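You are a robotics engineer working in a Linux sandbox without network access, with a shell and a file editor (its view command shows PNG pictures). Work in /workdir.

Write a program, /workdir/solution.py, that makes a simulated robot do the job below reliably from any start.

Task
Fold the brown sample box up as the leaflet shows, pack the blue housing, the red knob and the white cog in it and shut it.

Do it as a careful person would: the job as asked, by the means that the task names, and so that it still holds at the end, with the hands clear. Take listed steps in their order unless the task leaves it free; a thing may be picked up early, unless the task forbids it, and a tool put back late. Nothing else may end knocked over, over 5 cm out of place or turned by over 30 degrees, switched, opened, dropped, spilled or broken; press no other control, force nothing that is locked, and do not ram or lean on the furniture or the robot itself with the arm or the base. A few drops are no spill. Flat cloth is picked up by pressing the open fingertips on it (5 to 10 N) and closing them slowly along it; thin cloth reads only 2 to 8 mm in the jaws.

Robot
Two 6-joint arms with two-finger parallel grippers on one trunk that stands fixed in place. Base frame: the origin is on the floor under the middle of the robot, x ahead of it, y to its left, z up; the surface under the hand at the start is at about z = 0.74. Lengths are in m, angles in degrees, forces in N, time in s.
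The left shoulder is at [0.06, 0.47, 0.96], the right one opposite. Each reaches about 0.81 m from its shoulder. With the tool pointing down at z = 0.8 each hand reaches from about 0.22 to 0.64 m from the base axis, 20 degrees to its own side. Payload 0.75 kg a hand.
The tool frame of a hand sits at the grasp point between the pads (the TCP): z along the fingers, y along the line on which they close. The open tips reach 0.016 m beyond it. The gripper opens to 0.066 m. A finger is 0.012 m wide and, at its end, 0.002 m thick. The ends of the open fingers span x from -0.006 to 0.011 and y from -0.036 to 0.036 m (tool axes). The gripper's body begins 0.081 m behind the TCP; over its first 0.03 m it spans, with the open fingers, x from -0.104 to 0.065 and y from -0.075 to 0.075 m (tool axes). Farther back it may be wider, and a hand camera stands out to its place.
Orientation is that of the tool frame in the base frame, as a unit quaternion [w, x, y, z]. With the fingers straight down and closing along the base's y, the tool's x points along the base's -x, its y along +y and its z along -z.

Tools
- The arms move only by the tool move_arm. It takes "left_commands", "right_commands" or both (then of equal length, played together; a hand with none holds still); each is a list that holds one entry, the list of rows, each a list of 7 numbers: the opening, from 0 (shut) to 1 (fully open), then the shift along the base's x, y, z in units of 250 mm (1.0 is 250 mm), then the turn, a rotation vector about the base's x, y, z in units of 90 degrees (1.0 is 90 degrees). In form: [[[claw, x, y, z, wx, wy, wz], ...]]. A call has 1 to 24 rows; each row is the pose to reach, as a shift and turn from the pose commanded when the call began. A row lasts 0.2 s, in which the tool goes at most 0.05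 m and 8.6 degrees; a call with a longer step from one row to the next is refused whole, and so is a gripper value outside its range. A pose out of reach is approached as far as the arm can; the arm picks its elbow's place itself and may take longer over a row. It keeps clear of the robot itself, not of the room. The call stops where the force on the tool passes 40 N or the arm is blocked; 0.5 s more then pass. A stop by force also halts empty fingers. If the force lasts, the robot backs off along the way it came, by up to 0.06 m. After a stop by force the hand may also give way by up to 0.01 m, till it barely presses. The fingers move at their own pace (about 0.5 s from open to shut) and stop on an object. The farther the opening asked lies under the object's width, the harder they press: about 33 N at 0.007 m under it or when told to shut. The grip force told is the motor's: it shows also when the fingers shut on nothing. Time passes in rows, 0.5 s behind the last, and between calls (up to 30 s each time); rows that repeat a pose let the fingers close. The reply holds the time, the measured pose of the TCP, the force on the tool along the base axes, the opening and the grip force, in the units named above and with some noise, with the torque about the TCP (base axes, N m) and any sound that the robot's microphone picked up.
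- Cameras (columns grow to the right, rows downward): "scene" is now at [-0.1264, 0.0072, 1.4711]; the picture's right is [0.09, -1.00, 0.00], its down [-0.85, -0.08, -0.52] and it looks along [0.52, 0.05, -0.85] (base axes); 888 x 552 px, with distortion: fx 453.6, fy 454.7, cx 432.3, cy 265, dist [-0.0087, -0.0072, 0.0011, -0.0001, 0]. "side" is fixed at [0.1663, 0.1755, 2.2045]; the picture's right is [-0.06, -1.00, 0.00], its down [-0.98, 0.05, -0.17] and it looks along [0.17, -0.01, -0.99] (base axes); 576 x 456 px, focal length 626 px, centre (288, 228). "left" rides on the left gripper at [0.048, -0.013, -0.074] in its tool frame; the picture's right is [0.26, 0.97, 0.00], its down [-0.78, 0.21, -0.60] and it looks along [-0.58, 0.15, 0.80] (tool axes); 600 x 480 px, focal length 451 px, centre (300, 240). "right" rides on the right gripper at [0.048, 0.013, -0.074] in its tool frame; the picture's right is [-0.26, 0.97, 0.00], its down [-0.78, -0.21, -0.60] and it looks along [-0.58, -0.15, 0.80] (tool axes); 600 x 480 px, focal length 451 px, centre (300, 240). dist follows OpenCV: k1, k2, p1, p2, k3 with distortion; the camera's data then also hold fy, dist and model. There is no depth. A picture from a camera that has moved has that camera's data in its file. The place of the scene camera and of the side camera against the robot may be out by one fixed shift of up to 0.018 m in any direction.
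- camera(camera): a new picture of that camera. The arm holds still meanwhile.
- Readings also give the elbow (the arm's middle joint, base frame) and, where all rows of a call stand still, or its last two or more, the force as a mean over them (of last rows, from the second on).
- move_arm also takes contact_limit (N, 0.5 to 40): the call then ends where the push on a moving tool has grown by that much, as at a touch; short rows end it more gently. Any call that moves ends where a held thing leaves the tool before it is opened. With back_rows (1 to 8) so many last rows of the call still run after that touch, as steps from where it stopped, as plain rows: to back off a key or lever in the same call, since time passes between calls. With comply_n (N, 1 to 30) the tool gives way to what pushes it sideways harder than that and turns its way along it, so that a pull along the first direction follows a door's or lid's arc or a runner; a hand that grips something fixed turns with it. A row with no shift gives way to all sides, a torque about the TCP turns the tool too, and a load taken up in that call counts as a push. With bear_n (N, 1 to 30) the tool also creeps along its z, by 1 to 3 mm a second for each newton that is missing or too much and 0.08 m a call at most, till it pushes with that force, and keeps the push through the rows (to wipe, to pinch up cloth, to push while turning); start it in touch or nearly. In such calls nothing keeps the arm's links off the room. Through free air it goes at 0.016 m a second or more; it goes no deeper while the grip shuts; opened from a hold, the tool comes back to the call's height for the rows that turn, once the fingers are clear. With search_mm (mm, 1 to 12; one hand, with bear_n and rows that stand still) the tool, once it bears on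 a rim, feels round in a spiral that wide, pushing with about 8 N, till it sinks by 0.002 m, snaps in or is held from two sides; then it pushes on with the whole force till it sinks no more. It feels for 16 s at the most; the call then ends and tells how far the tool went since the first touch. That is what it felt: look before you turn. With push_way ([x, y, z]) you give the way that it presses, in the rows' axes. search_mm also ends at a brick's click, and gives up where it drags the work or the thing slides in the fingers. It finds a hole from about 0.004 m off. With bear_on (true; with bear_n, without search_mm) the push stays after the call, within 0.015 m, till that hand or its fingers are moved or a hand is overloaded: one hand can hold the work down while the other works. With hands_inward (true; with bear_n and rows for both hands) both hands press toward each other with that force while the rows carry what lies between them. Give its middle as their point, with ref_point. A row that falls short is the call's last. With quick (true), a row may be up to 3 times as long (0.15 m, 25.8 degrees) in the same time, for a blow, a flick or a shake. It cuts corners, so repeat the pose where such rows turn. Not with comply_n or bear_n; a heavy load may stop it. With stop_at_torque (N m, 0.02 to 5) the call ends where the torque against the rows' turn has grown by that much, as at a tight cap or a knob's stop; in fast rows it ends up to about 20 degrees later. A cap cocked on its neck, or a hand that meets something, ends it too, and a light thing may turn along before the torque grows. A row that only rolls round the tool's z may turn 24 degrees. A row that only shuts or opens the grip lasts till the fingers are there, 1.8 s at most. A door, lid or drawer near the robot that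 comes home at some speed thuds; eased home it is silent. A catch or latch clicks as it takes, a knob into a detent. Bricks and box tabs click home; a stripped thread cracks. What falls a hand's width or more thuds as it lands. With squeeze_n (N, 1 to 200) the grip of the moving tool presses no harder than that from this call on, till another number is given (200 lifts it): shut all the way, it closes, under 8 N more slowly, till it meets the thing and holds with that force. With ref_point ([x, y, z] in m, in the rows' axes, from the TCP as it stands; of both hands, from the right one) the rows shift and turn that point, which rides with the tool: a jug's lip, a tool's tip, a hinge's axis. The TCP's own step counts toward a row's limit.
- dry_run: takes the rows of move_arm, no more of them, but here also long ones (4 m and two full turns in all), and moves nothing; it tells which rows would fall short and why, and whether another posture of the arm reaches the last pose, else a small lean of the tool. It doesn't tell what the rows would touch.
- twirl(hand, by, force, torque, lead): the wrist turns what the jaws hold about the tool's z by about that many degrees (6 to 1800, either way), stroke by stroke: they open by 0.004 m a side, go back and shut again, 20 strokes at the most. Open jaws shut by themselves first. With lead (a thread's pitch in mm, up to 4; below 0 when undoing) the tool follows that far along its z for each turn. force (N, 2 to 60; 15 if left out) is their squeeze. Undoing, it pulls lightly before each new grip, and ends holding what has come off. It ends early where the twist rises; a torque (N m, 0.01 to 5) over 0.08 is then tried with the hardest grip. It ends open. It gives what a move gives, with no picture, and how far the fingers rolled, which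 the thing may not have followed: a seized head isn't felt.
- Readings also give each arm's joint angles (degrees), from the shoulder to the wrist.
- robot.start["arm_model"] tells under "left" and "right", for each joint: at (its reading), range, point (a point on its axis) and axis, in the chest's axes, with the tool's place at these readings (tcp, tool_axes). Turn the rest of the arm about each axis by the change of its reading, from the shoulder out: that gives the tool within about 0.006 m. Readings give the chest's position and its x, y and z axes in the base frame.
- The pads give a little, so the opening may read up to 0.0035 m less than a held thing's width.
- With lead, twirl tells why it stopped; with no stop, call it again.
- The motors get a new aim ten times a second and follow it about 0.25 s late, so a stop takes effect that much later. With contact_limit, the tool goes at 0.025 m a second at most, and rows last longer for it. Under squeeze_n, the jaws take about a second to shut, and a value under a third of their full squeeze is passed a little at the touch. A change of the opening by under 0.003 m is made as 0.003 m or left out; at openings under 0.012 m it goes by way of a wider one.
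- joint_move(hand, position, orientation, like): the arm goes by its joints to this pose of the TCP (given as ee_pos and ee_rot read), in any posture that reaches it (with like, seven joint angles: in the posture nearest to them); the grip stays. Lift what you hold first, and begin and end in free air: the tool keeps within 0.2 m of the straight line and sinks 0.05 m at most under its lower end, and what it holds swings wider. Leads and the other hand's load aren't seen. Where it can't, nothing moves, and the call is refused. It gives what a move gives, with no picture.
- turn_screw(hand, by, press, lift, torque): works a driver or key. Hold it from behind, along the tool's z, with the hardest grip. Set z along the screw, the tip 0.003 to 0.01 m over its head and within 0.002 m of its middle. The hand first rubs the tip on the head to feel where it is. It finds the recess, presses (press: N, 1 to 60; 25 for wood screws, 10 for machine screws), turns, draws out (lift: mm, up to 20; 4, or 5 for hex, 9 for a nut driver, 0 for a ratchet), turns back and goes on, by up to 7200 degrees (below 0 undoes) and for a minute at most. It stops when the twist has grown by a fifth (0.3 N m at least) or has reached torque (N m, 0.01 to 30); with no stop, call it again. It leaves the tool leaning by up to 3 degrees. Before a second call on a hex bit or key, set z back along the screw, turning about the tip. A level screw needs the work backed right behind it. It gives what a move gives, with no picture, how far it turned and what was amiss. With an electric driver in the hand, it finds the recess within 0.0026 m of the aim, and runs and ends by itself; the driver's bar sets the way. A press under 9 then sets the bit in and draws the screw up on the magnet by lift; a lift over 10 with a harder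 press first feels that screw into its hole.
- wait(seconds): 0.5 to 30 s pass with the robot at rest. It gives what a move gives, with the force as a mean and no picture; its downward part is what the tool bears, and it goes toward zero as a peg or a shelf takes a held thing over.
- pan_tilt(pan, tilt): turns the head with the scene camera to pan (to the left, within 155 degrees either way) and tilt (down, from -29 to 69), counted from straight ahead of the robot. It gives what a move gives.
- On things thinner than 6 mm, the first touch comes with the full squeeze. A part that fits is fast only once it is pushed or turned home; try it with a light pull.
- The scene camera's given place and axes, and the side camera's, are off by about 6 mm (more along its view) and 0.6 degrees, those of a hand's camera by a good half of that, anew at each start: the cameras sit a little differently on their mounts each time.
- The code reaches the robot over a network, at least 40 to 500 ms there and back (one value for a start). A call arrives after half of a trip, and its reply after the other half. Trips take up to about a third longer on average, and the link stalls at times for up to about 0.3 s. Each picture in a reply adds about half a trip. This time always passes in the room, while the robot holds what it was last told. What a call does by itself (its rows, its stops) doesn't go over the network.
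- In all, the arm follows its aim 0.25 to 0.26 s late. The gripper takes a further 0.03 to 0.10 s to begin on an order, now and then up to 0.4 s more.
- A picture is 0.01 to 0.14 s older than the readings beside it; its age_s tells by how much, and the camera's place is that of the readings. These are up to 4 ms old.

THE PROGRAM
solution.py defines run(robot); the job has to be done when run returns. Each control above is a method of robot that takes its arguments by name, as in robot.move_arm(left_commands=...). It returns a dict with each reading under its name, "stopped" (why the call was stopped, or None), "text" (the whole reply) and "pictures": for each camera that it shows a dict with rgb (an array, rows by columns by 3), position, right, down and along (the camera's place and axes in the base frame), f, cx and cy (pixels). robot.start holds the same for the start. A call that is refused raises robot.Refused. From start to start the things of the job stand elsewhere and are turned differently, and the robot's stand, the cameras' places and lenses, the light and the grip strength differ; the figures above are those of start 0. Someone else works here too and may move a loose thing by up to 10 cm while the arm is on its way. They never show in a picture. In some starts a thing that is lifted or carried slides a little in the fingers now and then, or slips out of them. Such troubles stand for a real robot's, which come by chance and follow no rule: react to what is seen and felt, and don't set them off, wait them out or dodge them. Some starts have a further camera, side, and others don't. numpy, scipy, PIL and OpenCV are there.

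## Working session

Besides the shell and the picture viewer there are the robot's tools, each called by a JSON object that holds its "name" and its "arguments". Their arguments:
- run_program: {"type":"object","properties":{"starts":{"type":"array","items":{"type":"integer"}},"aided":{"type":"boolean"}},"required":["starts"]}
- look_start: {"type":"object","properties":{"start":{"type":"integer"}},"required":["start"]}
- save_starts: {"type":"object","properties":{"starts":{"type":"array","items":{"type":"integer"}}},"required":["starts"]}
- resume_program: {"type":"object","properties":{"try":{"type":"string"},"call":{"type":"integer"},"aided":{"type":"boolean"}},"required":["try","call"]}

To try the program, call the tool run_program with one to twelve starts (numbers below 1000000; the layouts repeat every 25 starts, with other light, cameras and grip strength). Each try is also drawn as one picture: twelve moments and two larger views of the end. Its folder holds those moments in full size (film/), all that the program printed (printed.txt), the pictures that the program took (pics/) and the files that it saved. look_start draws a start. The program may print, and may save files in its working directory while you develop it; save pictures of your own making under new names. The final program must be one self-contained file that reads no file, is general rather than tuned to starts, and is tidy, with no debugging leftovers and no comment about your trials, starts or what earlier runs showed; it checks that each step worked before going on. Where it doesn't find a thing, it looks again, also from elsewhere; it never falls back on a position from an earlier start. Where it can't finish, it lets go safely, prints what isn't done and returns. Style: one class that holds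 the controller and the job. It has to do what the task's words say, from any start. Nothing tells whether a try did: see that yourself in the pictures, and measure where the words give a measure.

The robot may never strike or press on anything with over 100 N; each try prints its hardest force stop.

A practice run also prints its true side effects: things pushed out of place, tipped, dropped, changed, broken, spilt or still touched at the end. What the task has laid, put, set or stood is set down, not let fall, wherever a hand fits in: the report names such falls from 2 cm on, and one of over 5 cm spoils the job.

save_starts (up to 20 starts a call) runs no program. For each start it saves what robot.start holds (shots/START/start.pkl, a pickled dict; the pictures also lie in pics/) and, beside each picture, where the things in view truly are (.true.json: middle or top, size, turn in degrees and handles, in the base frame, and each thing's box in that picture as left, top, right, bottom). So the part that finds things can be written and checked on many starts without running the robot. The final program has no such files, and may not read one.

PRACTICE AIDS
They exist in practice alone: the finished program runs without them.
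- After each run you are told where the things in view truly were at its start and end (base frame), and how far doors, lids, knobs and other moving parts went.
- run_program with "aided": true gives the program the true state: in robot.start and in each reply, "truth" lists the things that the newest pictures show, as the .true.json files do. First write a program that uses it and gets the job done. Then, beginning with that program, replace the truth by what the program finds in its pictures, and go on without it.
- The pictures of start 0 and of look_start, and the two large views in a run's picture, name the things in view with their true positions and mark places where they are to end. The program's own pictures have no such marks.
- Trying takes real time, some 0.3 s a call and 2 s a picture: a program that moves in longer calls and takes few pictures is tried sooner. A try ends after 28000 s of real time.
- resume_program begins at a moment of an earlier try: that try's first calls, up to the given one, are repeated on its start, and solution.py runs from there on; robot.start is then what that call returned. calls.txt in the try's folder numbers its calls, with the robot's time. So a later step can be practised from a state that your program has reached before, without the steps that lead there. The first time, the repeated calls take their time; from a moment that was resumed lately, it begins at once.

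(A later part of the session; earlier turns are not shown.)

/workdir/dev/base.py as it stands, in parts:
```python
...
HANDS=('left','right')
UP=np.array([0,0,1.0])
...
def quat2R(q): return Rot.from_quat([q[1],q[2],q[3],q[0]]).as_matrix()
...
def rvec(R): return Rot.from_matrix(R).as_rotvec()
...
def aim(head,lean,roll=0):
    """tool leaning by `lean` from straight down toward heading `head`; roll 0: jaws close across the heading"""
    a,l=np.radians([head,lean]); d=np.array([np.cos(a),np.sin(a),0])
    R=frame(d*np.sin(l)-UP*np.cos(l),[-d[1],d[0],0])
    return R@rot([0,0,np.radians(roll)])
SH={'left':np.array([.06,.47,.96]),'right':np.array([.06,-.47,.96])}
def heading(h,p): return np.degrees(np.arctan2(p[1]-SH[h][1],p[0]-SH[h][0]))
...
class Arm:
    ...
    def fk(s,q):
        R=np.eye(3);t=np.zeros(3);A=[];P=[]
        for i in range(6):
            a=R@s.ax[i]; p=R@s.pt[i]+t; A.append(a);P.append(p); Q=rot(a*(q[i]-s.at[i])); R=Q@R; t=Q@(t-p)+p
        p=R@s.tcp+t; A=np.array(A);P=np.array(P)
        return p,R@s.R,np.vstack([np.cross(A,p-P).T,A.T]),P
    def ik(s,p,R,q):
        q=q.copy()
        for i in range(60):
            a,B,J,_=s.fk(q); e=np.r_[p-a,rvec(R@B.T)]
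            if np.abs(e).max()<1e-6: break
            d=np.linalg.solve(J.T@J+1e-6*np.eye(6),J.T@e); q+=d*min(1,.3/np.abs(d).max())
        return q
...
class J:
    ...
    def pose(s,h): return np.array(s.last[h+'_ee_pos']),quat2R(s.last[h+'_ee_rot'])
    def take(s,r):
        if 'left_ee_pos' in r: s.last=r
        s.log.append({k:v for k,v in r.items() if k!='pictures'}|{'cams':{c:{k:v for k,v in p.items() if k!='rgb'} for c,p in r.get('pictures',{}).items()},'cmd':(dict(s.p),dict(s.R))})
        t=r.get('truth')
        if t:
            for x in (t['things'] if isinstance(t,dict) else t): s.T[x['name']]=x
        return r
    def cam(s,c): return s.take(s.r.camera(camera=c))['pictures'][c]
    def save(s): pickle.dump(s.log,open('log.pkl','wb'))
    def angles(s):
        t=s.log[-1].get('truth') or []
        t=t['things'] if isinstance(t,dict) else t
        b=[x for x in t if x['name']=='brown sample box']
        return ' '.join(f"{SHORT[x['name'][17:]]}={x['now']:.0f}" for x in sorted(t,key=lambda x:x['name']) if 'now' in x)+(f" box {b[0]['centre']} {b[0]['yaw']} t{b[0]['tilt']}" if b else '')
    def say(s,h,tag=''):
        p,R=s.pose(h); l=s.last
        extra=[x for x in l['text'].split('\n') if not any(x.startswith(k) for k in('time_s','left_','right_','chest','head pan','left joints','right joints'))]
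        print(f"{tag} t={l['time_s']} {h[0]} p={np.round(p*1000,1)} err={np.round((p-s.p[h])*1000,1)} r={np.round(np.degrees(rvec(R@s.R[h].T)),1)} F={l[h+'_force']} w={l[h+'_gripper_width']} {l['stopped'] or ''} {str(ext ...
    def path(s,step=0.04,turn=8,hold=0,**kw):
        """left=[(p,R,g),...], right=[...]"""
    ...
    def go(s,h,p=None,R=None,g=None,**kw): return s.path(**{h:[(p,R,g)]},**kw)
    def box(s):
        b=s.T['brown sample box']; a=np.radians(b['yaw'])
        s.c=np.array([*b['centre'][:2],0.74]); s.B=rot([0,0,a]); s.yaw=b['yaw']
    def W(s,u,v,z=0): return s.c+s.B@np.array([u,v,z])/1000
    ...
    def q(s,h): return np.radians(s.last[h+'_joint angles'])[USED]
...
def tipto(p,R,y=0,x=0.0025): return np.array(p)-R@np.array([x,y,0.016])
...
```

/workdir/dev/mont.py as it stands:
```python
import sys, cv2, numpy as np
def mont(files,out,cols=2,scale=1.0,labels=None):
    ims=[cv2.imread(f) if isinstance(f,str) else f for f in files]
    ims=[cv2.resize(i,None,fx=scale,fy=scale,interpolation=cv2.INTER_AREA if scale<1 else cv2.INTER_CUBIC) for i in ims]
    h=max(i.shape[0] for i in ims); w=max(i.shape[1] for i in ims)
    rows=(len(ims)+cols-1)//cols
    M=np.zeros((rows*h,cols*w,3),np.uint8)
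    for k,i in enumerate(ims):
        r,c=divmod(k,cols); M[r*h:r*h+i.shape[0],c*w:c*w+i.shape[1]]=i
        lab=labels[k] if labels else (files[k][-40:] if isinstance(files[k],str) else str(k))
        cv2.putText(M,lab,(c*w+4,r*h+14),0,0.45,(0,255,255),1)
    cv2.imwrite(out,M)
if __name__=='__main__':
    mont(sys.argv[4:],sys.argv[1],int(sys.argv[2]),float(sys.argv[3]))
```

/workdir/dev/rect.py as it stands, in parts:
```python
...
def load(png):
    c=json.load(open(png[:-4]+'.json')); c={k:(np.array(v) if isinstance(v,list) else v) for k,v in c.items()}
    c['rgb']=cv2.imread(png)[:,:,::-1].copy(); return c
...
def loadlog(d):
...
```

```bash
cd /workdir/; head -22 runs/008_start12/printed.txt | cut -c1-200; cd runs/008_start12/pics; python3 ../../../dev/mont.py /workdir/v/m1.png 4 0.7 $(ls *_right.png | tail -n +2 | head -6) $(ls *scene.png | sed -n '3p;4p')
```

```text
press t=9.4 l p=[403.7  83.9 760.8] err=[ 0.2 -1.6 17. ] r=[-1.4 -0.  -0.4] F=[-12.3, 13.4, 26.4] w=0.0659  
down t=13.4 r p=[ 293.8 -116.6  774.9] err=[-5.4  1.  10. ] r=[-0.2 -0.1 -0.1] F=[-10.6, -9.1, 28.5] w=0.0659  
STOP t=14.6 r p=[ 302.1 -111.1  776.4] err=[-8.5 -8.5 -1.4] r=[-0.6  0.3 -0.2] F=[-3.5, -4.9, 5.3] w=0.0659  ["right hand out of reach, approached as far as the arm can: row 3 (row 3: the arm can't ta
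in t=14.6 r p=[ 302.1 -111.1  776.4] err=[0. 0. 0.] r=[0. 0. 0.] F=[-3.5, -4.9, 5.3] w=0.0659  ["right hand out of reach, approached as far as the arm can: row 3 (row 3: the arm can't take that pose f
bw=0 fw=-0 iw=-0 lbe=0 lfe=-0 ls=0 lid=-0 rbe=0 rfe=-0 rs=0 wt=-0 box [0.397, 0.035, 0.741] -33.0 t0
up t=16.4 r p=[ 311.6 -101.6  791.3] err=[  0.5  -2.1 -11.8] r=[-0.9  0.2  0. ] F=[-0.5, 0.1, -9.1] w=0.0659  
bw=0 fw=-0 iw=-0 lbe=0 lfe=-0 ls=0 lid=-0 rbe=0 rfe=-0 rs=0 wt=-0 box [0.397, 0.035, 0.741] -33.0 t0
bw=0 fw=-0 iw=-0 lbe=0 lfe=-0 ls=0 lid=-0 rbe=0 rfe=-0 rs=0 wt=-0 box [0.397, 0.035, 0.741] -33.0 t0
STOP t=19.9 r p=[ 303.7 -116.   781.2] err=[ 3.5  2.6 16.3] r=[-0.  -0.6 -0.6] F=[-1.0, -2.4, 5.1] w=0.0659  ["right hand out of reach, approached as far as the arm can: row 4 (row 4: the arm can't ta
down t=19.9 r p=[ 303.7 -116.   781.2] err=[0. 0. 0.] r=[0. 0. 0.] F=[-1.0, -2.4, 5.1] w=0.0659  ["right hand out of reach, approached as far as the arm can: row 4 (row 4: the arm can't take that pose
in t=21.5 r p=[314.4 -98.4 787.9] err=[-1.9 -0.6 -2. ] r=[-0.5  0.1  0.5] F=[-4.2, -5.5, 3.9] w=0.0659  
bw=0 fw=-0 iw=0 lbe=0 lfe=-0 ls=0 lid=-0 rbe=0 rfe=-0 rs=0 wt=-0 box [0.397, 0.034, 0.741] -33.0 t0
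up t=23.1 r p=[323.9 -84.2 807.7] err=[ -3.1  -3.4 -13.6] r=[-1.2  1.1  0.3] F=[-0.5, 2.5, -7.3] w=0.0659  
bw=0 fw=-0 iw=0 lbe=0 lfe=-0 ls=0 lid=-0 rbe=0 rfe=-0 rs=0 wt=-0 box [0.398, 0.034, 0.741] -33.0 t0
bw=0 fw=-0 iw=0 lbe=0 lfe=-0 ls=0 lid=-0 rbe=0 rfe=-0 rs=0 wt=-0 box [0.398, 0.034, 0.741] -33.0 t0
down t=27.5 r p=[ 306.4 -114.1  761.8] err=[ 0.1 -2.2  6.1] r=[-0.2  0.4  0.3] F=[-5.4, -9.4, 23.7] w=0.0659  
STOP t=28.7 r p=[ 307.5 -112.   762.2] err=[-14.2 -25.3  -6.5] r=[-3.1  2.6  0.6] F=[4.6, 6.8, 1.3] w=0.0659 stopped in row 3 (right hand): the force on the tool passed its limit at 42 N (the readings
in t=28.7 r p=[ 307.5 -112.   762.2] err=[0. 0. 0.] r=[0. 0. 0.] F=[4.6, 6.8, 1.3] w=0.0659 stopped in row 3 (right hand): the force on the tool passed its limit at 42 N (the readings are from after t
bw=0 fw=-0 iw=0 lbe=0 lfe=-0 ls=0 lid=-0 rbe=0 rfe=-0 rs=0 wt=0 box [0.398, 0.034, 0.741] -33.0 t0
up t=30.3 r p=[316.1 -99.6 780.7] err=[-2.8 -6.4 -9.8] r=[-1.4  0.8  0. ] F=[2.9, 2.2, -6.3] w=0.0659  ['stops so far: 1, the hardest at 42 N']
bw=0 fw=-0 iw=0 lbe=0 lfe=-0 ls=0 lid=-0 rbe=0 rfe=-0 rs=0 wt=0 box [0.398, 0.034, 0.741] -33.0 t0
bw=0 fw=-0 iw=0 lbe=0 lfe=-0 ls=0 lid=-0 rbe=0 rfe=-0 rs=0 wt=0 box [0.398, 0.034, 0.741] -33.0 t0
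```

View /workdir/v/m1.png

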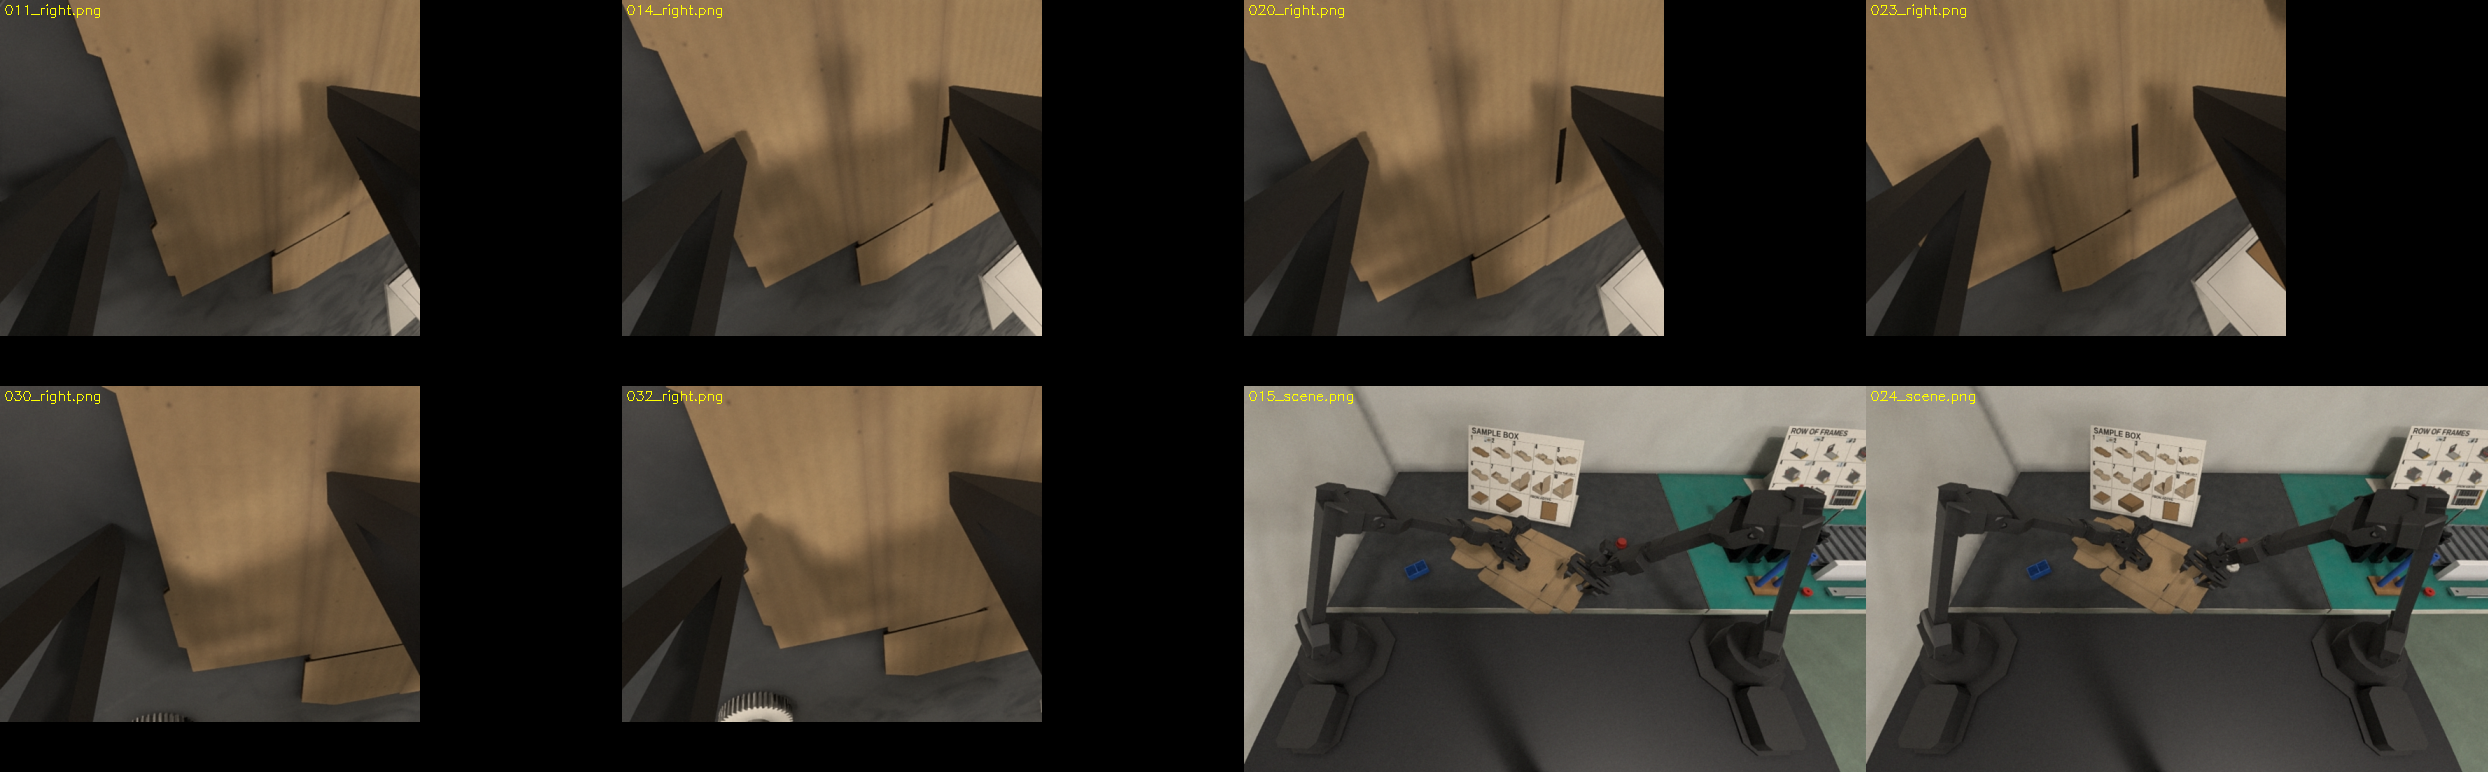

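```bash
cd /workdir/dev; cat > e3.py <<'E'
def run(robot):
    j=J(robot); rng=np.random.default_rng(0); D=[]
    for P,lean in (([.36,.16,.86],15),([.46,.14,.86],35),([.33,.33,.86],0)):
        P={'left':np.array(P),'right':np.array(P)*[1,-1,1]}
        j.path(**{h:[(P[h],aim(heading(h,P[h]),lean),0)] for h in HANDS})
        q0={h:j.arm[h].ik(j.p[h],j.R[h],j.q(h)) for h in HANDS}; q=dict(q0)
        for k in range(40):
            w={}
            for h in HANDS:
                d=rng.normal(size=6)*rng.choice([.4,1,2])*np.radians(1); q[h]=q0[h]+np.clip(q[h]-q0[h]+d,-.06,.06)
                w[h]=[(*j.arm[h].fk(q[h])[:2],0)]
            ok=j.path(**w,step=.012,hold=int(rng.choice([0,0,3])))
            for rep in range(2 if k%8==0 else 1):
                if rep: j.take(robot.wait(seconds=3))
                for h in HANDS:
                    qm=j.arm[h].ik(*j.pose(h),q[h]); Jm=j.arm[h].fk(qm)[2]
                    D.append((h,lean,ok,rep,q[h],qm,j.q(h),Jm.T@np.r_[j.last[h+'_force'],j.last[h+'_moment']],j.last['time_s']))
    pickle.dump(D,open('D.pkl','wb'))
E
cat base.py e3.py > ../solution.py
```

```text
(no output)
```

{"name": "run_program", "arguments": {"starts": [4,2]}}

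```text
start 4: the program ran to its end; ended at 221 s after 138 calls; force stops 0; side effects: none; picture: runs/009_start4/film.png
truly, at the start (base frame, m): brown sample box middle [0.435, -0.02, 0.741], turned -2.0 degrees; blue housing middle [0.62, 0.39, 0.75], turned 100.0 degrees; brown sample box inside top [0.435, -0.019, 0.743], turned -2.0 degrees; red knob middle [0.516, -0.27, 0.75], turned -91.0 degrees; white cog middle [0.295, -0.218, 0.75], turned -129.0 degrees; brown sample box left back ear middle [0.321, 0.091, 0.741], turned to 0.0 degrees (shut 90.0, open 0.0); brown sample box left lid wing middle [0.335, 0.198, 0.741], turned to 0.0 degrees (shut 90.0, open 0.0); brown sample box back wall middle [0.438, 0.088, 0.741], turned to -0.0 degrees (shut 90.0, open 0.0); brown sample box left side middle [0.317, -0.016, 0.741], turned to 0.0 degrees (shut 90.0, open 0.0); brown sample box lid middle [0.442, 0.191, 0.741], turned to 0.0 degrees (shut 90.0, open 0.0); brown sample box left front ear middle [0.313, -0.124, 0.741], turned to -0.0 degrees (shut 90.0, open 0.0); brown sample box front wall middle [0.431, -0.129, 0.741], turned to -0.0 degrees (shut 90.0, open 0.0); brown sample box wall top middle [0.43, -0.158, 0.741], turned to -0.0 degrees (shut 90.0, open 0.0); brown sample box inner wall middle [0.429, -0.188, 0.741], turned to -0.0 degrees (shut 90.0, open 0.0); brown sample box lid flap middle [0.446, 0.289, 0.741], turned to 0.0 degrees (shut 90.0, open 0.0); brown sample box right back ear middle [0.556, 0.083, 0.741], turned to 0.0 degrees (shut 90.0, open 0.0)
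truly, at the end (base frame, m): brown sample box middle [0.435, -0.02, 0.741], turned -2.0 degrees; blue housing middle [0.62, 0.39, 0.75], turned 100.0 degrees; brown sample box inside top [0.435, -0.019, 0.743], turned -2.0 degrees; red knob middle [0.516, -0.27, 0.75], turned -91.0 degrees; white cog middle [0.295, -0.218, 0.75], turned -129.0 degrees; brown sample box left lid wing middle [0.335, 0.198, 0.741], turned to 0.0 degrees (shut 90.0, open 0.0); brown sample box lid flap middle [0.446, 0.289, 0.741], turned to 0.0 degrees (shut 90.0, open 0.0); brown sample box inner wall middle [0.429, -0.188, 0.741], turned to -0.0 degrees (shut 90.0, open 0.0); brown sample box lid middle [0.442, 0.191, 0.741], turned to 0.0 degrees (shut 90.0, open 0.0); brown sample box wall top middle [0.43, -0.158, 0.741], turned to -0.0 degrees (shut 90.0, open 0.0); brown sample box left front ear middle [0.313, -0.124, 0.741], turned to -0.0 degrees (shut 90.0, open 0.0); brown sample box front wall middle [0.431, -0.129, 0.741], turned to -0.0 degrees (shut 90.0, open 0.0); brown sample box left back ear middle [0.321, 0.091, 0.741], turned to 0.0 degrees (shut 90.0, open 0.0); brown sample box back wall middle [0.438, 0.088, 0.741], turned to -0.0 degrees (shut 90.0, open 0.0); brown sample box right lid wing middle [0.55, 0.19, 0.741], turned to 0.0 degrees (shut 90.0, open 0.0); brown sample box right front ear middle [0.549, -0.132, 0.741], turned to -0.0 degrees (shut 90.0, open 0.0)
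truly, parts that move: brown sample box left back ear turns from 90 (shut) to 0 (open) degrees: 0 at the start, 0 to 0 on the way, 0 at the end; brown sample box left lid wing turns from 90 (shut) to 0 (open) degrees: 0 at the start, 0 to 0 on the way, 0 at the end; brown sample box back wall turns from 90 (shut) to 0 (open) degrees: -0 at the start, -0 to -0 on the way, -0 at the end; brown sample box left side turns from 90 (shut) to 0 (open) degrees: 0 at the start, 0 to 0 on the way, 0 at the end; brown sample box lid turns from 90 (shut) to 0 (open) degrees: 0 at the start, 0 to 0 on the way, 0 at the end; brown sample box left front ear turns from 90 (shut) to 0 (open) degrees: -0 at the start, -0 to -0 on the way, -0 at the end; brown sample box front wall turns from 90 (shut) to 0 (open) degrees: -0 at the start, -0 to -0 on the way, -0 at the end; brown sample box wall top turns from 90 (shut) to 0 (open) degrees: -0 at the start, -0 to -0 on the way, -0 at the end

start 2: the program ran to its end; ended at 203 s after 138 calls; force stops 0; side effects: none; picture: runs/009_start2/film.png
truly, at the start (base frame, m): brown sample box middle [0.385, 0.042, 0.741], turned 155.0 degrees; blue housing middle [0.336, 0.352, 0.75], turned -116.0 degrees; brown sample box inside top [0.385, 0.041, 0.743], turned 155.0 degrees; red knob middle [0.58, -0.291, 0.75], turned 176.0 degrees; white cog middle [0.477, -0.19, 0.75], turned 164.0 degrees; brown sample box left lid wing middle [0.393, -0.198, 0.741], turned to 0.0 degrees (shut 90.0, open 0.0); brown sample box left back ear middle [0.448, -0.105, 0.741], turned to 0.0 degrees (shut 90.0, open 0.0); brown sample box lid middle [0.297, -0.15, 0.741], turned to -0.0 degrees (shut 90.0, open 0.0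); brown sample box right front ear middle [0.323, 0.189, 0.741], turned to -0.0 degrees (shut 90.0, open 0.0); brown sample box front wall middle [0.431, 0.141, 0.741], turned to -0.0 degrees (shut 90.0, open 0.0); brown sample box wall top middle [0.443, 0.168, 0.741], turned to -0.0 degrees (shut 90.0, open 0.0); brown sample box back wall middle [0.34, -0.056, 0.741], turned to -0.0 degrees (shut 90.0, open 0.0); brown sample box inner wall middle [0.455, 0.194, 0.741], turned to -0.0 degrees (shut 90.0, open 0.0); brown sample box lid flap middle [0.256, -0.239, 0.741], turned to 0.0 degrees (shut 90.0, open 0.0); brown sample box right side middle [0.278, 0.092, 0.741], turned to -0.0 degrees (shut 90.0, open 0.0); brown sample box left side middle [0.493, -0.007, 0.741], turned to -0.0 degrees (shut 90.0, open 0.0)
truly, at the end (base frame, m): brown sample box middle [0.385, 0.042, 0.741], turned 155.0 degrees; blue housing middle [0.336, 0.352, 0.75], turned -116.0 degrees; brown sample box inside top [0.385, 0.041, 0.743], turned 155.0 degrees; red knob middle [0.58, -0.291, 0.75], turned 176.0 degrees; white cog middle [0.477, -0.19, 0.75], turned 164.0 degrees; brown sample box lid flap middle [0.256, -0.239, 0.741], turned to 0.0 degrees (shut 90.0, open 0.0); brown sample box right front ear middle [0.323, 0.189, 0.741], turned to -0.0 degrees (shut 90.0, open 0.0); brown sample box left lid wing middle [0.393, -0.198, 0.741], turned to 0.0 degrees (shut 90.0, open 0.0); brown sample box inner wall middle [0.455, 0.194, 0.741], turned to -0.0 degrees (shut 90.0, open 0.0); brown sample box lid middle [0.297, -0.15, 0.741], turned to -0.0 degrees (shut 90.0, open 0.0); brown sample box wall top middle [0.443, 0.168, 0.741], turned to -0.0 degrees (shut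 90.0, open 0.0); brown sample box front wall middle [0.431, 0.141, 0.741], turned to -0.0 degrees (shut 90.0, open 0.0); brown sample box right side middle [0.278, 0.092, 0.741], turned to -0.0 degrees (shut 90.0, open 0.0); brown sample box left back ear middle [0.448, -0.105, 0.741], turned to 0.0 degrees (shut 90.0, open 0.0); brown sample box right lid wing middle [0.198, -0.108, 0.741], turned to 0.0 degrees (shut 90.0, open 0.0); brown sample box back wall middle [0.34, -0.056, 0.741], turned to -0.0 degrees (shut 90.0, open 0.0)
truly, parts that move: brown sample box left lid wing turns from 90 (shut) to 0 (open) degrees: 0 at the start, 0 to 0 on the way, 0 at the end; brown sample box left back ear turns from 90 (shut) to 0 (open) degrees: 0 at the start, 0 to 0 on the way, 0 at the end; brown sample box lid turns from 90 (shut) to 0 (open) degrees: -0 at the start, -0 to -0 on the way, -0 at the end; brown sample box right front ear turns from 90 (shut) to 0 (open) degrees: -0 at the start, -0 to -0 on the way, -0 at the end; brown sample box front wall turns from 90 (shut) to 0 (open) degrees: -0 at the start, -0 to -0 on the way, -0 at the end; brown sample box wall top turns from 90 (shut) to 0 (open) degrees: -0 at the start, -0 to -0 on the way, -0 at the end; brown sample box back wall turns from 90 (shut) to 0 (open) degrees: -0 at the start, -0 to -0 on the way, -0 at the end; brown sample box inner wall turns from 90 (shut) to 0 (open) degrees: -0 at the start, -0 to -0 on the way, -0 at the end
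```

```bash
cd /workdir/dev; cat > plot.py <<'E'
import cv2,numpy as np
def scat(series,w=300,h=240,title='',xl=None,yl=None):
    im=np.full((h,w,3),255,np.uint8); X=np.concatenate([s[0] for s in series]);Y=np.concatenate([s[1] for s in series])
    x0,x1=xl or (X.min(),X.max()); y0,y1=yl or (Y.min(),Y.max())
    f=lambda x,y:(int(5+(x-x0)/(x1-x0+1e-12)*(w-10)),int(h-5-(y-y0)/(y1-y0+1e-12)*(h-25)))
    cv2.line(im,f(x0,0),f(x1,0),(200,200,200)); cv2.line(im,f(0,y0),f(0,y1),(200,200,200))
    C=[(255,0,0),(0,140,0),(0,0,255),(0,0,0),(200,0,200),(0,160,200)]
    for k,(x,y) in enumerate(series):
        for a,b in zip(x,y): cv2.circle(im,f(a,b),2,C[k%6],-1)
    cv2.putText(im,f'{title} x[{x0:.1f},{x1:.1f}] y[{y0:.1f},{y1:.1f}]',(3,12),0,.38,(0,0,0)); cv2.rectangle(im,(0,0),(w-1,h-1),(0,0,0))
    return im
E
python3 - <<'E'
import pickle,numpy as np,cv2
from plot import scat
np.set_printoptions(suppress=True,precision=2,linewidth=200)
rows=[]
for d,h in(('009_start4','left'),('009_start4','right'),('009_start2','right')):
    D=[x for x in pickle.load(open(f'../runs/{d}/D.pkl','rb')) if x[0]==h]
    print(all(x[2] for x in D))
    qc=np.degrees([x[4] for x in D]); qm=np.degrees([x[6] for x in D]); L=np.array([x[1] for x in D]); rep=np.array([x[3] for x in D])
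    dq=np.diff(qm,axis=0,prepend=qm[:1]); e=qm-qc
    print('creep',np.abs(dq[rep==1]).mean(0))
    rows.append(np.hstack([scat([(dq[(L==l)&(rep==0),i],e[(L==l)&(rep==0),i]) for l in(15,35,0)],title=f'j{i}',xl=(-3,3),yl=(-2,2)) for i in range(6)]))
cv2.imwrite('../v/m1.png',np.vstack(rows))
E
```

```text
True
creep [0.   0.   0.   0.02 0.01 0.02]
True
creep [0.   0.   0.02 0.03 0.04 0.06]
True
creep [0.   0.   0.01 0.02 0.01 0.02]
```

View /workdir/v/m1.png

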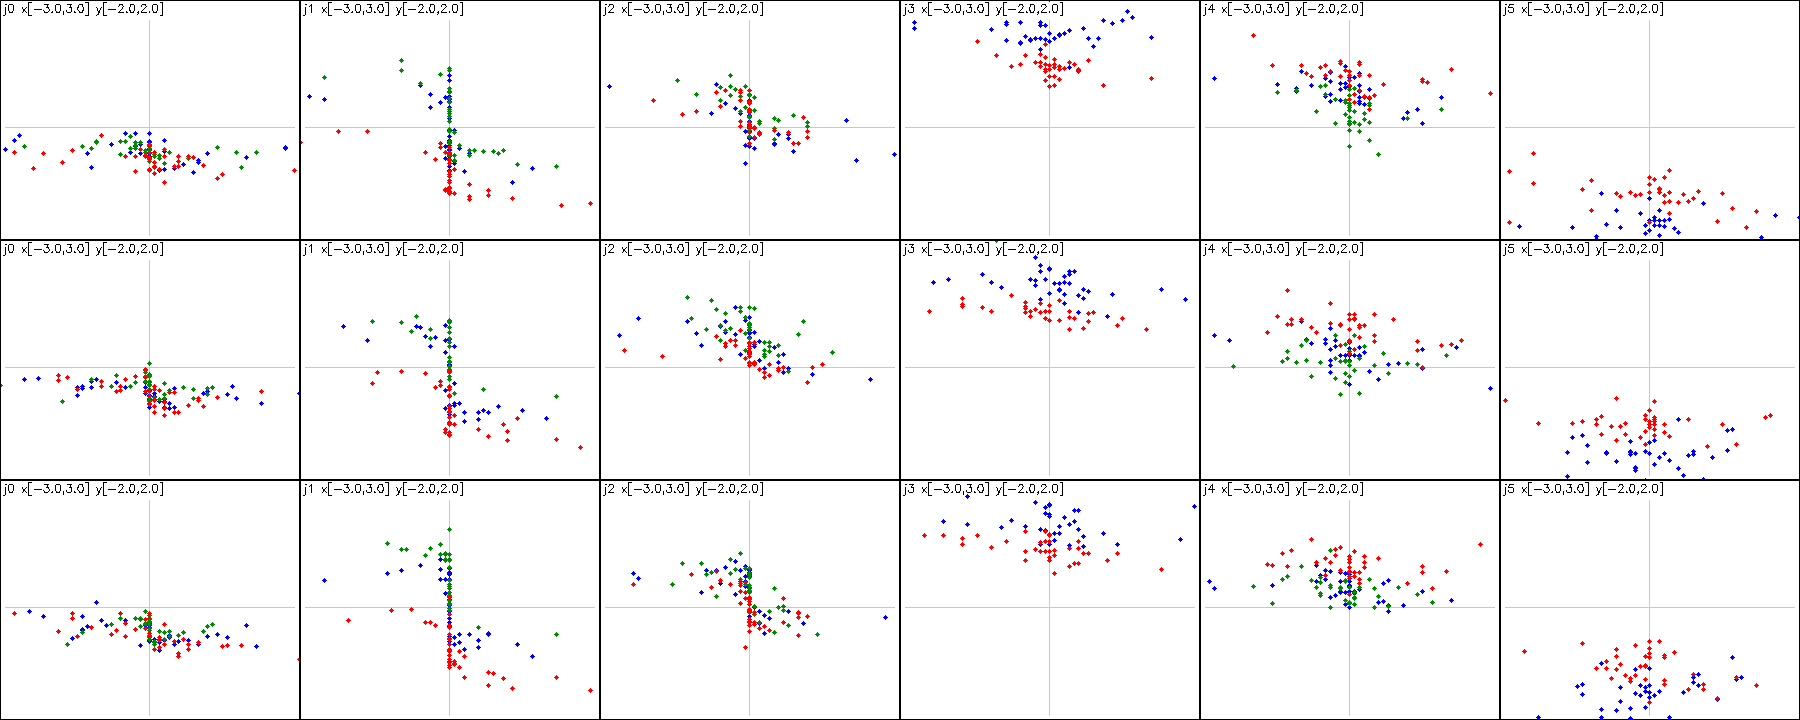

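```bash
cd /workdir/dev; ls . ../runs; python3 - <<'E'
import pickle,numpy as np
from base import *
for d in('009_start4','009_start2'):
  st=pickle.load(open(f'../shots/{d[9:]}/start.pkl','rb'))
  for h in HANDS:
    A=Arm(st['arm_model'][h],np.array(st['chest position']))
    D=[x for x in pickle.load(open(f'../runs/{d}/D.pkl','rb')) if x[0]==h and x[3]==0]
    # hypothesis: commanded at start was exactly straight down
    R0=quat2R(st[h+'_ee_rot']); Rn=quat2R([0,0,1,0]); fix=R0.T@Rn
    E=[];T=[];Q=[]
    for x in D:
        p,R=A.fk(x[4])[:2]; qc=A.ik(p,R@fix,x[4]); E.append(np.degrees(x[5]-qc)); T.append(x[7]); Q.append(np.degrees(x[5]))
    E=np.array(E);T=np.array(T);Q=np.array(Q)
    print(d,h,np.round(np.degrees(rvec(fix)),2))
    for k in range(3):
        e=E[k*40:k*40+40]; dq=np.diff(Q[k*40:k*40+40],axis=0,prepend=Q[k*40:k*40+1])
        up=np.array([e[dq[:,i]>.25,i].mean() for i in range(6)]); dn=np.array([e[dq[:,i]<-.25,i].mean() for i in range(6)])
        print('  mid',np.round((up+dn)/2,2),'half',np.round((dn-up)/2,2),'tau',np.round(T[k*40:k*40+40].mean(0),2))
E
```

```text
.:
base.py
e1.py
e2.py
e3.py
flat.py
geo.py
kin.py
mont.py
plot.py
rect.py

../runs:
002_start0
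003_start0
004_start4
005_start4
006_start4
007_start4
008_start12
009_start2
009_start4
009_start4 left [ 0.69 -0.69 -0.23]
  mid [-0.06  0.19 -0.48  0.35  1.57 -0.68] half [ 0.09  0.65  0.37  0.    0.18 -0.07] tau [ 0.02  0.35 -0.48  0.   -0.36 -0.  ]
  mid [-0.06  0.35 -0.12  0.74  1.38 -0.86] half [ 0.09  0.76  0.35  0.08  0.18 -0.11] tau [ 0.14  0.51  0.3   0.    0.1  -0.01]
  mid [-0.16 -0.39 -0.35  0.18  1.78 -0.41] half [0.09 0.52 0.31 0.07 0.23 0.07] tau [-0.03  0.27 -0.1  -0.01 -0.23 -0.  ]
009_start4 right [-0.69 -0.69  0.34]
  mid [-0.14  0.16 -0.19  0.23  1.25 -0.6 ] half [0.11 0.72 0.31 0.09 0.17 0.04] tau [-0.11  0.34 -0.02 -0.04 -0.07 -0.01]
  mid [-0.06  0.27  0.1   0.02  1.16 -0.29] half [ 0.07  0.62  0.27 -0.18  0.03 -0.28] tau [-0.09  1.41  0.22 -0.01 -0.02  0.  ]
  mid [-0.04 -0.3  -0.3   0.18  1.49 -0.47] half [0.17 0.51 0.22 0.13 0.16 0.07] tau [-0.04  0.16 -0.03  0.   -0.1   0.01]
009_start2 left [ 0.69 -0.69 -0.23]
  mid [-0.02  0.19 -0.44  0.1   1.38 -0.26] half [ 0.13  0.65  0.22  0.12  0.04 -0.  ] tau [-0.01  0.54 -0.11 -0.01 -0.2  -0.01]
  mid [ 0.01  0.36 -0.05 -0.18  1.27  0.04] half [ 0.08  0.74  0.34 -0.25 -0.05 -0.43] tau [ 0.06  0.68  0.64 -0.01  0.24 -0.01]
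  mid [-0.02 -0.24 -0.41  0.03  1.53 -0.23] half [0.21 0.56 0.32 0.06 0.11 0.19] tau [ 0.    0.23 -0.35 -0.03 -0.38 -0.02]
009_start2 right [-0.8  -0.69  0.46]
  mid [-0.01  0.29 -0.41  0.03  1.41 -0.39] half [ 0.17  0.68  0.37  0.16  0.16 -0.07] tau [-0.06  0.61  0.4  -0.04  0.09 -0.01]
  mid [ 0.    0.4  -0.29 -0.38  1.4  -0.12] half [ 0.05  0.76  0.39 -0.15  0.16 -0.41] tau [-0.04  1.65  0.46 -0.01  0.06 -0.  ]
  mid [ 0.04 -0.36 -0.33  0.11  1.61 -0.52] half [0.17 0.57 0.34 0.12 0.08 0.14] tau [-0.07  0.15  0.06 -0.03 -0.03 -0.01]
```

```bash
cd /workdir/dev; cat > e2.py <<'E'
def run(robot):
    j=J(robot); j.box(); robot.pan_tilt(pan=0,tilt=55)
    CL=np.array([.008,.001,-.006]); CR=np.array([-.0025,-.005,-.003])
    j.path(right=[([.25,-.3,.95],None,None)],left=[([.30,.4,.95],None,None)]); j.cam('scene')
    p=j.W(0,-20,3); R=aim(heading('right',p),25)
    j.go('right',tipto(p,R)-CR+UP*.04,R,1)
    j.go('right',*j.lean('right',tipto(p,R)-CR,R,[0,0,-10]),step=.008,hold=2); j.say('right','press')
    U=-j.B[:,1]; h='left'
    for lean,N in((20,6),(20,10)):
        j.box()
        R=aim(j.yaw-90,lean,-90)
        if R[0,0]>0: R=aim(j.yaw-90,lean,90)
        e=j.W(0,331+8,0); y=0.034 if R[2,1]<0 else -0.034
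        q=tipto(e,R,y)-CL
        j.go(h,q+UP*.03,R,1)
        j.go(h,q-UP*.005,R,step=.008,hold=2); j.say(h,'down')
        q[2]=j.pose(h)[0][2]
        j.go(h,*j.lean(h,q+U*.009,R,U*N-UP*1,(0,y,.016)),step=.01,hold=2); j.say(h,'in'); print(j.angles())
        j.cam(h)
        for dz in (.012,.02,.03):
            j.go(h,*j.lean(h,q+U*.009+UP*dz,R,U*N,(0,y,.016)),step=.01,hold=0); j.say(h,'up'); print(j.angles())
        j.cam(h); j.cam('scene'); print(j.angles())
        if j.T['brown sample box back wall']['now']>2: break
        j.go(h,q+UP*.04,R)
    j.save()
E
cat base.py e2.py > ../solution.py
```

```text
(no output)
```

{"name": "run_program", "arguments": {"starts": [4], "aided": true}}

```text
start 4: the program ran to its end; ended at 31 s after 25 calls; force stops 0; side effects: sample box is still touched; picture: runs/010_start4/film.png
truly, at the start (base frame, m): brown sample box middle [0.435, -0.02, 0.741], turned -2.0 degrees; blue housing middle [0.62, 0.39, 0.75], turned 100.0 degrees; brown sample box inside top [0.435, -0.019, 0.743], turned -2.0 degrees; red knob middle [0.516, -0.27, 0.75], turned -91.0 degrees; white cog middle [0.295, -0.218, 0.75], turned -129.0 degrees; brown sample box left back ear middle [0.321, 0.091, 0.741], turned to 0.0 degrees (shut 90.0, open 0.0); brown sample box left lid wing middle [0.335, 0.198, 0.741], turned to 0.0 degrees (shut 90.0, open 0.0); brown sample box back wall middle [0.438, 0.088, 0.741], turned to -0.0 degrees (shut 90.0, open 0.0); brown sample box left side middle [0.317, -0.016, 0.741], turned to 0.0 degrees (shut 90.0, open 0.0); brown sample box lid middle [0.442, 0.191, 0.741], turned to 0.0 degrees (shut 90.0, open 0.0); brown sample box left front ear middle [0.313, -0.124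, 0.741], turned to -0.0 degrees (shut 90.0, open 0.0); brown sample box front wall middle [0.431, -0.129, 0.741], turned to -0.0 degrees (shut 90.0, open 0.0); brown sample box wall top middle [0.43, -0.158, 0.741], turned to -0.0 degrees (shut 90.0, open 0.0); brown sample box inner wall middle [0.429, -0.188, 0.741], turned to -0.0 degrees (shut 90.0, open 0.0); brown sample box lid flap middle [0.446, 0.289, 0.741], turned to 0.0 degrees (shut 90.0, open 0.0); brown sample box right back ear middle [0.556, 0.083, 0.741], turned to 0.0 degrees (shut 90.0, open 0.0)
truly, at the end (base frame, m): brown sample box middle [0.435, -0.02, 0.741], turned -2.0 degrees; blue housing middle [0.62, 0.39, 0.75], turned 100.0 degrees; brown sample box inside top [0.435, -0.018, 0.743], turned -2.0 degrees; red knob middle [0.516, -0.27, 0.75], turned -91.0 degrees; white cog middle [0.295, -0.218, 0.75], turned -129.0 degrees; brown sample box lid flap middle [0.446, 0.29, 0.741], turned to 0.0 degrees (shut 90.0, open 0.0); brown sample box front wall middle [0.431, -0.128, 0.741], turned to 0.0 degrees (shut 90.0, open 0.0); brown sample box wall top middle [0.43, -0.158, 0.742], turned to -0.0 degrees (shut 90.0, open 0.0); brown sample box left side middle [0.317, -0.016, 0.741], turned to 0.0 degrees (shut 90.0, open 0.0); brown sample box lid middle [0.442, 0.191, 0.742], turned to -0.0 degrees (shut 90.0, open 0.0); brown sample box right side middle [0.553, -0.024, 0.741], turned to 0.0 degrees (shut 90.0, open 0.0); brown sample box inner wall middle [0.429, -0.187, 0.742], turned to -0.0 degrees (shut 90.0, open 0.0); brown sample box left front ear middle [0.314, -0.123, 0.741], turned to 0.0 degrees (shut 90.0, open 0.0); brown sample box back wall middle [0.439,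 0.088, 0.741], turned to 0.0 degrees (shut 90.0, open 0.0); brown sample box right front ear middle [0.549, -0.131, 0.741], turned to 0.0 degrees (shut 90.0, open 0.0); brown sample box left lid wing middle [0.335, 0.198, 0.742], turned to -0.0 degrees (shut 90.0, open 0.0)
truly, parts that move: brown sample box left back ear turns from 90 (shut) to 0 (open) degrees: 0 at the start, 0 to 0 on the way, 0 at the end; brown sample box left lid wing turns from 90 (shut) to 0 (open) degrees: 0 at the start, 0 to 0 on the way, -0 at the end; brown sample box back wall turns from 90 (shut) to 0 (open) degrees: -0 at the start, -0 to -0 on the way, 0 at the end; brown sample box left side turns from 90 (shut) to 0 (open) degrees: 0 at the start, 0 to 0 on the way, 0 at the end; brown sample box lid turns from 90 (shut) to 0 (open) degrees: 0 at the start, 0 to 0 on the way, -0 at the end; brown sample box left front ear turns from 90 (shut) to 0 (open) degrees: -0 at the start, -0 to -0 on the way, 0 at the end; brown sample box front wall turns from 90 (shut) to 0 (open) degrees: -0 at the start, -0 to -0 on the way, 0 at the end; brown sample box wall top turns from 90 (shut) to 0 (open) degrees: -0 at the start, -0 to -0 on the way, -0 at the end
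press t=9.1 r p=[426.3 -47.3 763.4] err=[ 1.9  2.  20.5] r=[ 1.9 -0.6  0. ] F=[-11.3, -11.4, 25.3] w=0.0659  
down t=13.2 l p=[437.1 290.3 773.4] err=[-3.3 -0.9  5.7] r=[-0.7 -0.2  0.2] F=[0.6, 0.1, 4.4] w=0.0661  
in t=15.1 l p=[425.8 256.7 777.2] err=[-4.2  2.8  0.4] r=[-0.2  0.2  0.1] F=[-1.9, 0.6, -0.4] w=0.0661  
bw=0 fw=0 iw=-0 lfe=0 lw=-0 ls=0 lid=-0 fl=-0 rw=0 rs=0 wt=-0 box [0.435, -0.02, 0.741] -2.0 t0
up t=16.6 l p=[423.2 255.8 782.4] err=[-7.3  2.9 -7.6] r=[-0.   1.4  0.3] F=[-0.7, 0.0, -8.2] w=0.0661  
bw=0 fw=0 iw=-0 lfe=0 lw=-0 ls=0 lid=-0 fl=-0 rfe=0 rs=0 wt=-0 box [0.435, -0.02, 0.741] -2.0 t0
up t=17.5 l p=[423.5 255.3 790.6] err=[-7.   2.7 -7.5] r=[-0.1  1.2  0.3] F=[1.0, -1.2, -7.1] w=0.0661  
bw=0 fw=0 iw=-0 lfe=0 lw=-0 ls=0 lid=-0 fl=-0 rfe=0 rs=0 wt=-0 box [0.435, -0.02, 0.741] -2.0 t0
up t=18.6 l p=[423.3 253.8 800.1] err=[-7.1  1.7 -8.2] r=[0.  1.4 0.4] F=[-0.2, -0.9, -7.8] w=0.0661  
bw=0 fw=0 iw=-0 lfe=0 lw=-0 ls=0 lid=-0 fl=-0 rfe=0 rs=0 wt=-0 box [0.435, -0.02, 0.741] -2.0 t0
bw=0 fw=0 iw=-0 lfe=0 lw=-0 ls=0 lid=-0 fl=-0 rfe=0 rs=0 wt=-0 box [0.435, -0.02, 0.741] -2.0 t0
down t=23.4 l p=[440.5 290.9 774.4] err=[ 0.1 -0.3  6.7] r=[-0.7 -0.3  0.2] F=[3.0, -0.8, 4.6] w=0.0661  
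in t=25.9 l p=[416.3 238.3 778.9] err=[-6.5  3.4 -2.1] r=[0.2 0.9 0.1] F=[-4.7, 1.9, -3.5] w=0.0661  
bw=0 fw=0 iw=-0 lfe=0 lw=-0 ls=0 lid=-0 fl=0 rw=0 rs=0 wt=-0 box [0.435, -0.02, 0.741] -2.0 t0
up t=27.3 l p=[416.6 235.8 787.3] err=[-6.7  2.2 -7. ] r=[0.1 1.4 0.3] F=[-1.3, -0.8, -8.2] w=0.0661  
bw=0 fw=0 iw=-0 lfe=0 lw=-0 ls=0 lid=-0 fl=0 rfe=0 rs=0 wt=-0 box [0.435, -0.02, 0.741] -2.0 t0
up t=28.2 l p=[417.1 235.4 794.8] err=[-6.1  2.4 -7.7] r=[0.2 1.3 0.5] F=[-1.3, 0.9, -7.8] w=0.0661  
bw=0 fw=0 iw=-0 lfe=0 lw=-0 ls=0 lid=-0 fl=0 rfe=0 rs=0 wt=-0 box [0.435, -0.02, 0.741] -2.0 t0
up t=29.3 l p=[417.5 234.3 805.9] err=[-5.5  2.  -6.9] r=[-0.1  1.1  0.2] F=[2.3, -2.0, -7.6] w=0.0661  
bw=0 fw=0 iw=-0 lfe=0 lw=-0 ls=0 lid=-0 fl=0 rfe=0 rs=0 wt=-0 box [0.435, -0.02, 0.741] -2.0 t0
bw=0 fw=0 iw=-0 lfe=0 lw=-0 ls=0 lid=-0 fl=0 rfe=0 rs=0 wt=-0 box [0.435, -0.02, 0.741] -2.0 t0
```

```bash
cd /workdir/dev; cat > kin2.py <<'E'
import numpy as np
L1,L2,L3,BEND=0.30594,0.3,0.2,np.arctan2(.06,.3)
def Rz(a): c,s=np.cos(a),np.sin(a); return np.array([[c,-s,0],[s,c,0],[0,0,1.]])
def Ry(a): c,s=np.cos(a),np.sin(a); return np.array([[c,0,s],[0,1.,0],[-s,0,c]])
def fk(S,q):
    H=Rz(q[0]); F=H@Ry(q[1]+q[2]); G=F@Rz(q[3]); R=G@Ry(q[4])@Rz(q[5])
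    e=S+L1*H@Ry(q[1]+BEND)[:,2]; w=e+L2*F[:,2]; p=w+L3*R[:,2]
    A=np.array([[0,0,1],H[:,1],H[:,1],F[:,2],G[:,1],R[:,2]]); P=np.array([S,S,e,w,w,w])
    return p,R,np.vstack([np.cross(A,p-P).T,A.T]),P
def canon(h,a):
    s=1 if h=='right' else -1
    return np.radians([s*a[0],a[1],a[3],s*a[4],a[5],s*a[6]])
E
python3 - <<'E'
from kin2 import *
from base import *
from rect import *
import pickle
L=loadlog('../runs/004_start4')
E=[]
for l in L:
    for h in HANDS:
        p,R,_,_=fk(SH[h],canon(h,l[h+'_joint angles'])); E.append(np.r_[R.T@(p-l[h+'_ee_pos'])*1e3,np.degrees(rvec(R.T@quat2R(l[h+'_ee_rot'])))])
print(np.mean(E,0).round(2),np.std(E,0).round(2))
# camera in tool frame + mean finger picture rectified on the inner faces
ims=[]
for h in HANDS:
    M=[];acc=0;K=[]
    for s in range(13):
        st=pickle.load(open(f'../shots/{s}/start.pkl','rb')); c=st['pictures'][h]; p=np.array(st[h+'_ee_pos']); R=quat2R(st[h+'_ee_rot'])
        M.append(np.r_[R.T@(c['position']-p)*1e3,R.T@c['right'],R.T@c['down'],R.T@c['along'],c['f'],c['cx'],c['cy']])
        if s<6: K.append(c['rgb'][90:260,130:480,::-1])
    print(h,np.mean(M,0).round(4),np.std(M,0).round(3))
    ims.append(np.hstack([np.vstack(K[:3]),np.vstack(K[3:])]))
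cv2.imwrite('../v/m1.png',cv2.resize(np.hstack(ims),None,fx=1.3,fy=1.3))
E
```

```text
[-0.24  0.15  0.3  -0.02  0.01 -0.01] [0.21 0.28 0.35 0.04 0.06 0.06]
left [ 48.2688 -13.1693 -74.2145   0.2562   0.9666  -0.0006  -0.7762   0.2053  -0.5961  -0.5761   0.1532   0.8029 450.7    300.     240.    ] [0.17  0.113 0.146 0.001 0.    0.001 0.001 0.001 0.001 0.001 0.001 0.001 0.    0.    0.   ]
right [ 48.2841  12.9969 -75.2954  -0.2563   0.9666  -0.0002  -0.7758  -0.2058  -0.5965  -0.5766  -0.1528   0.8026 450.7    300.     240.    ] [0.125 0.11  0.135 0.001 0.    0.001 0.001 0.001 0.001 0.001 0.001 0.001 0.    0.    0.   ]
```

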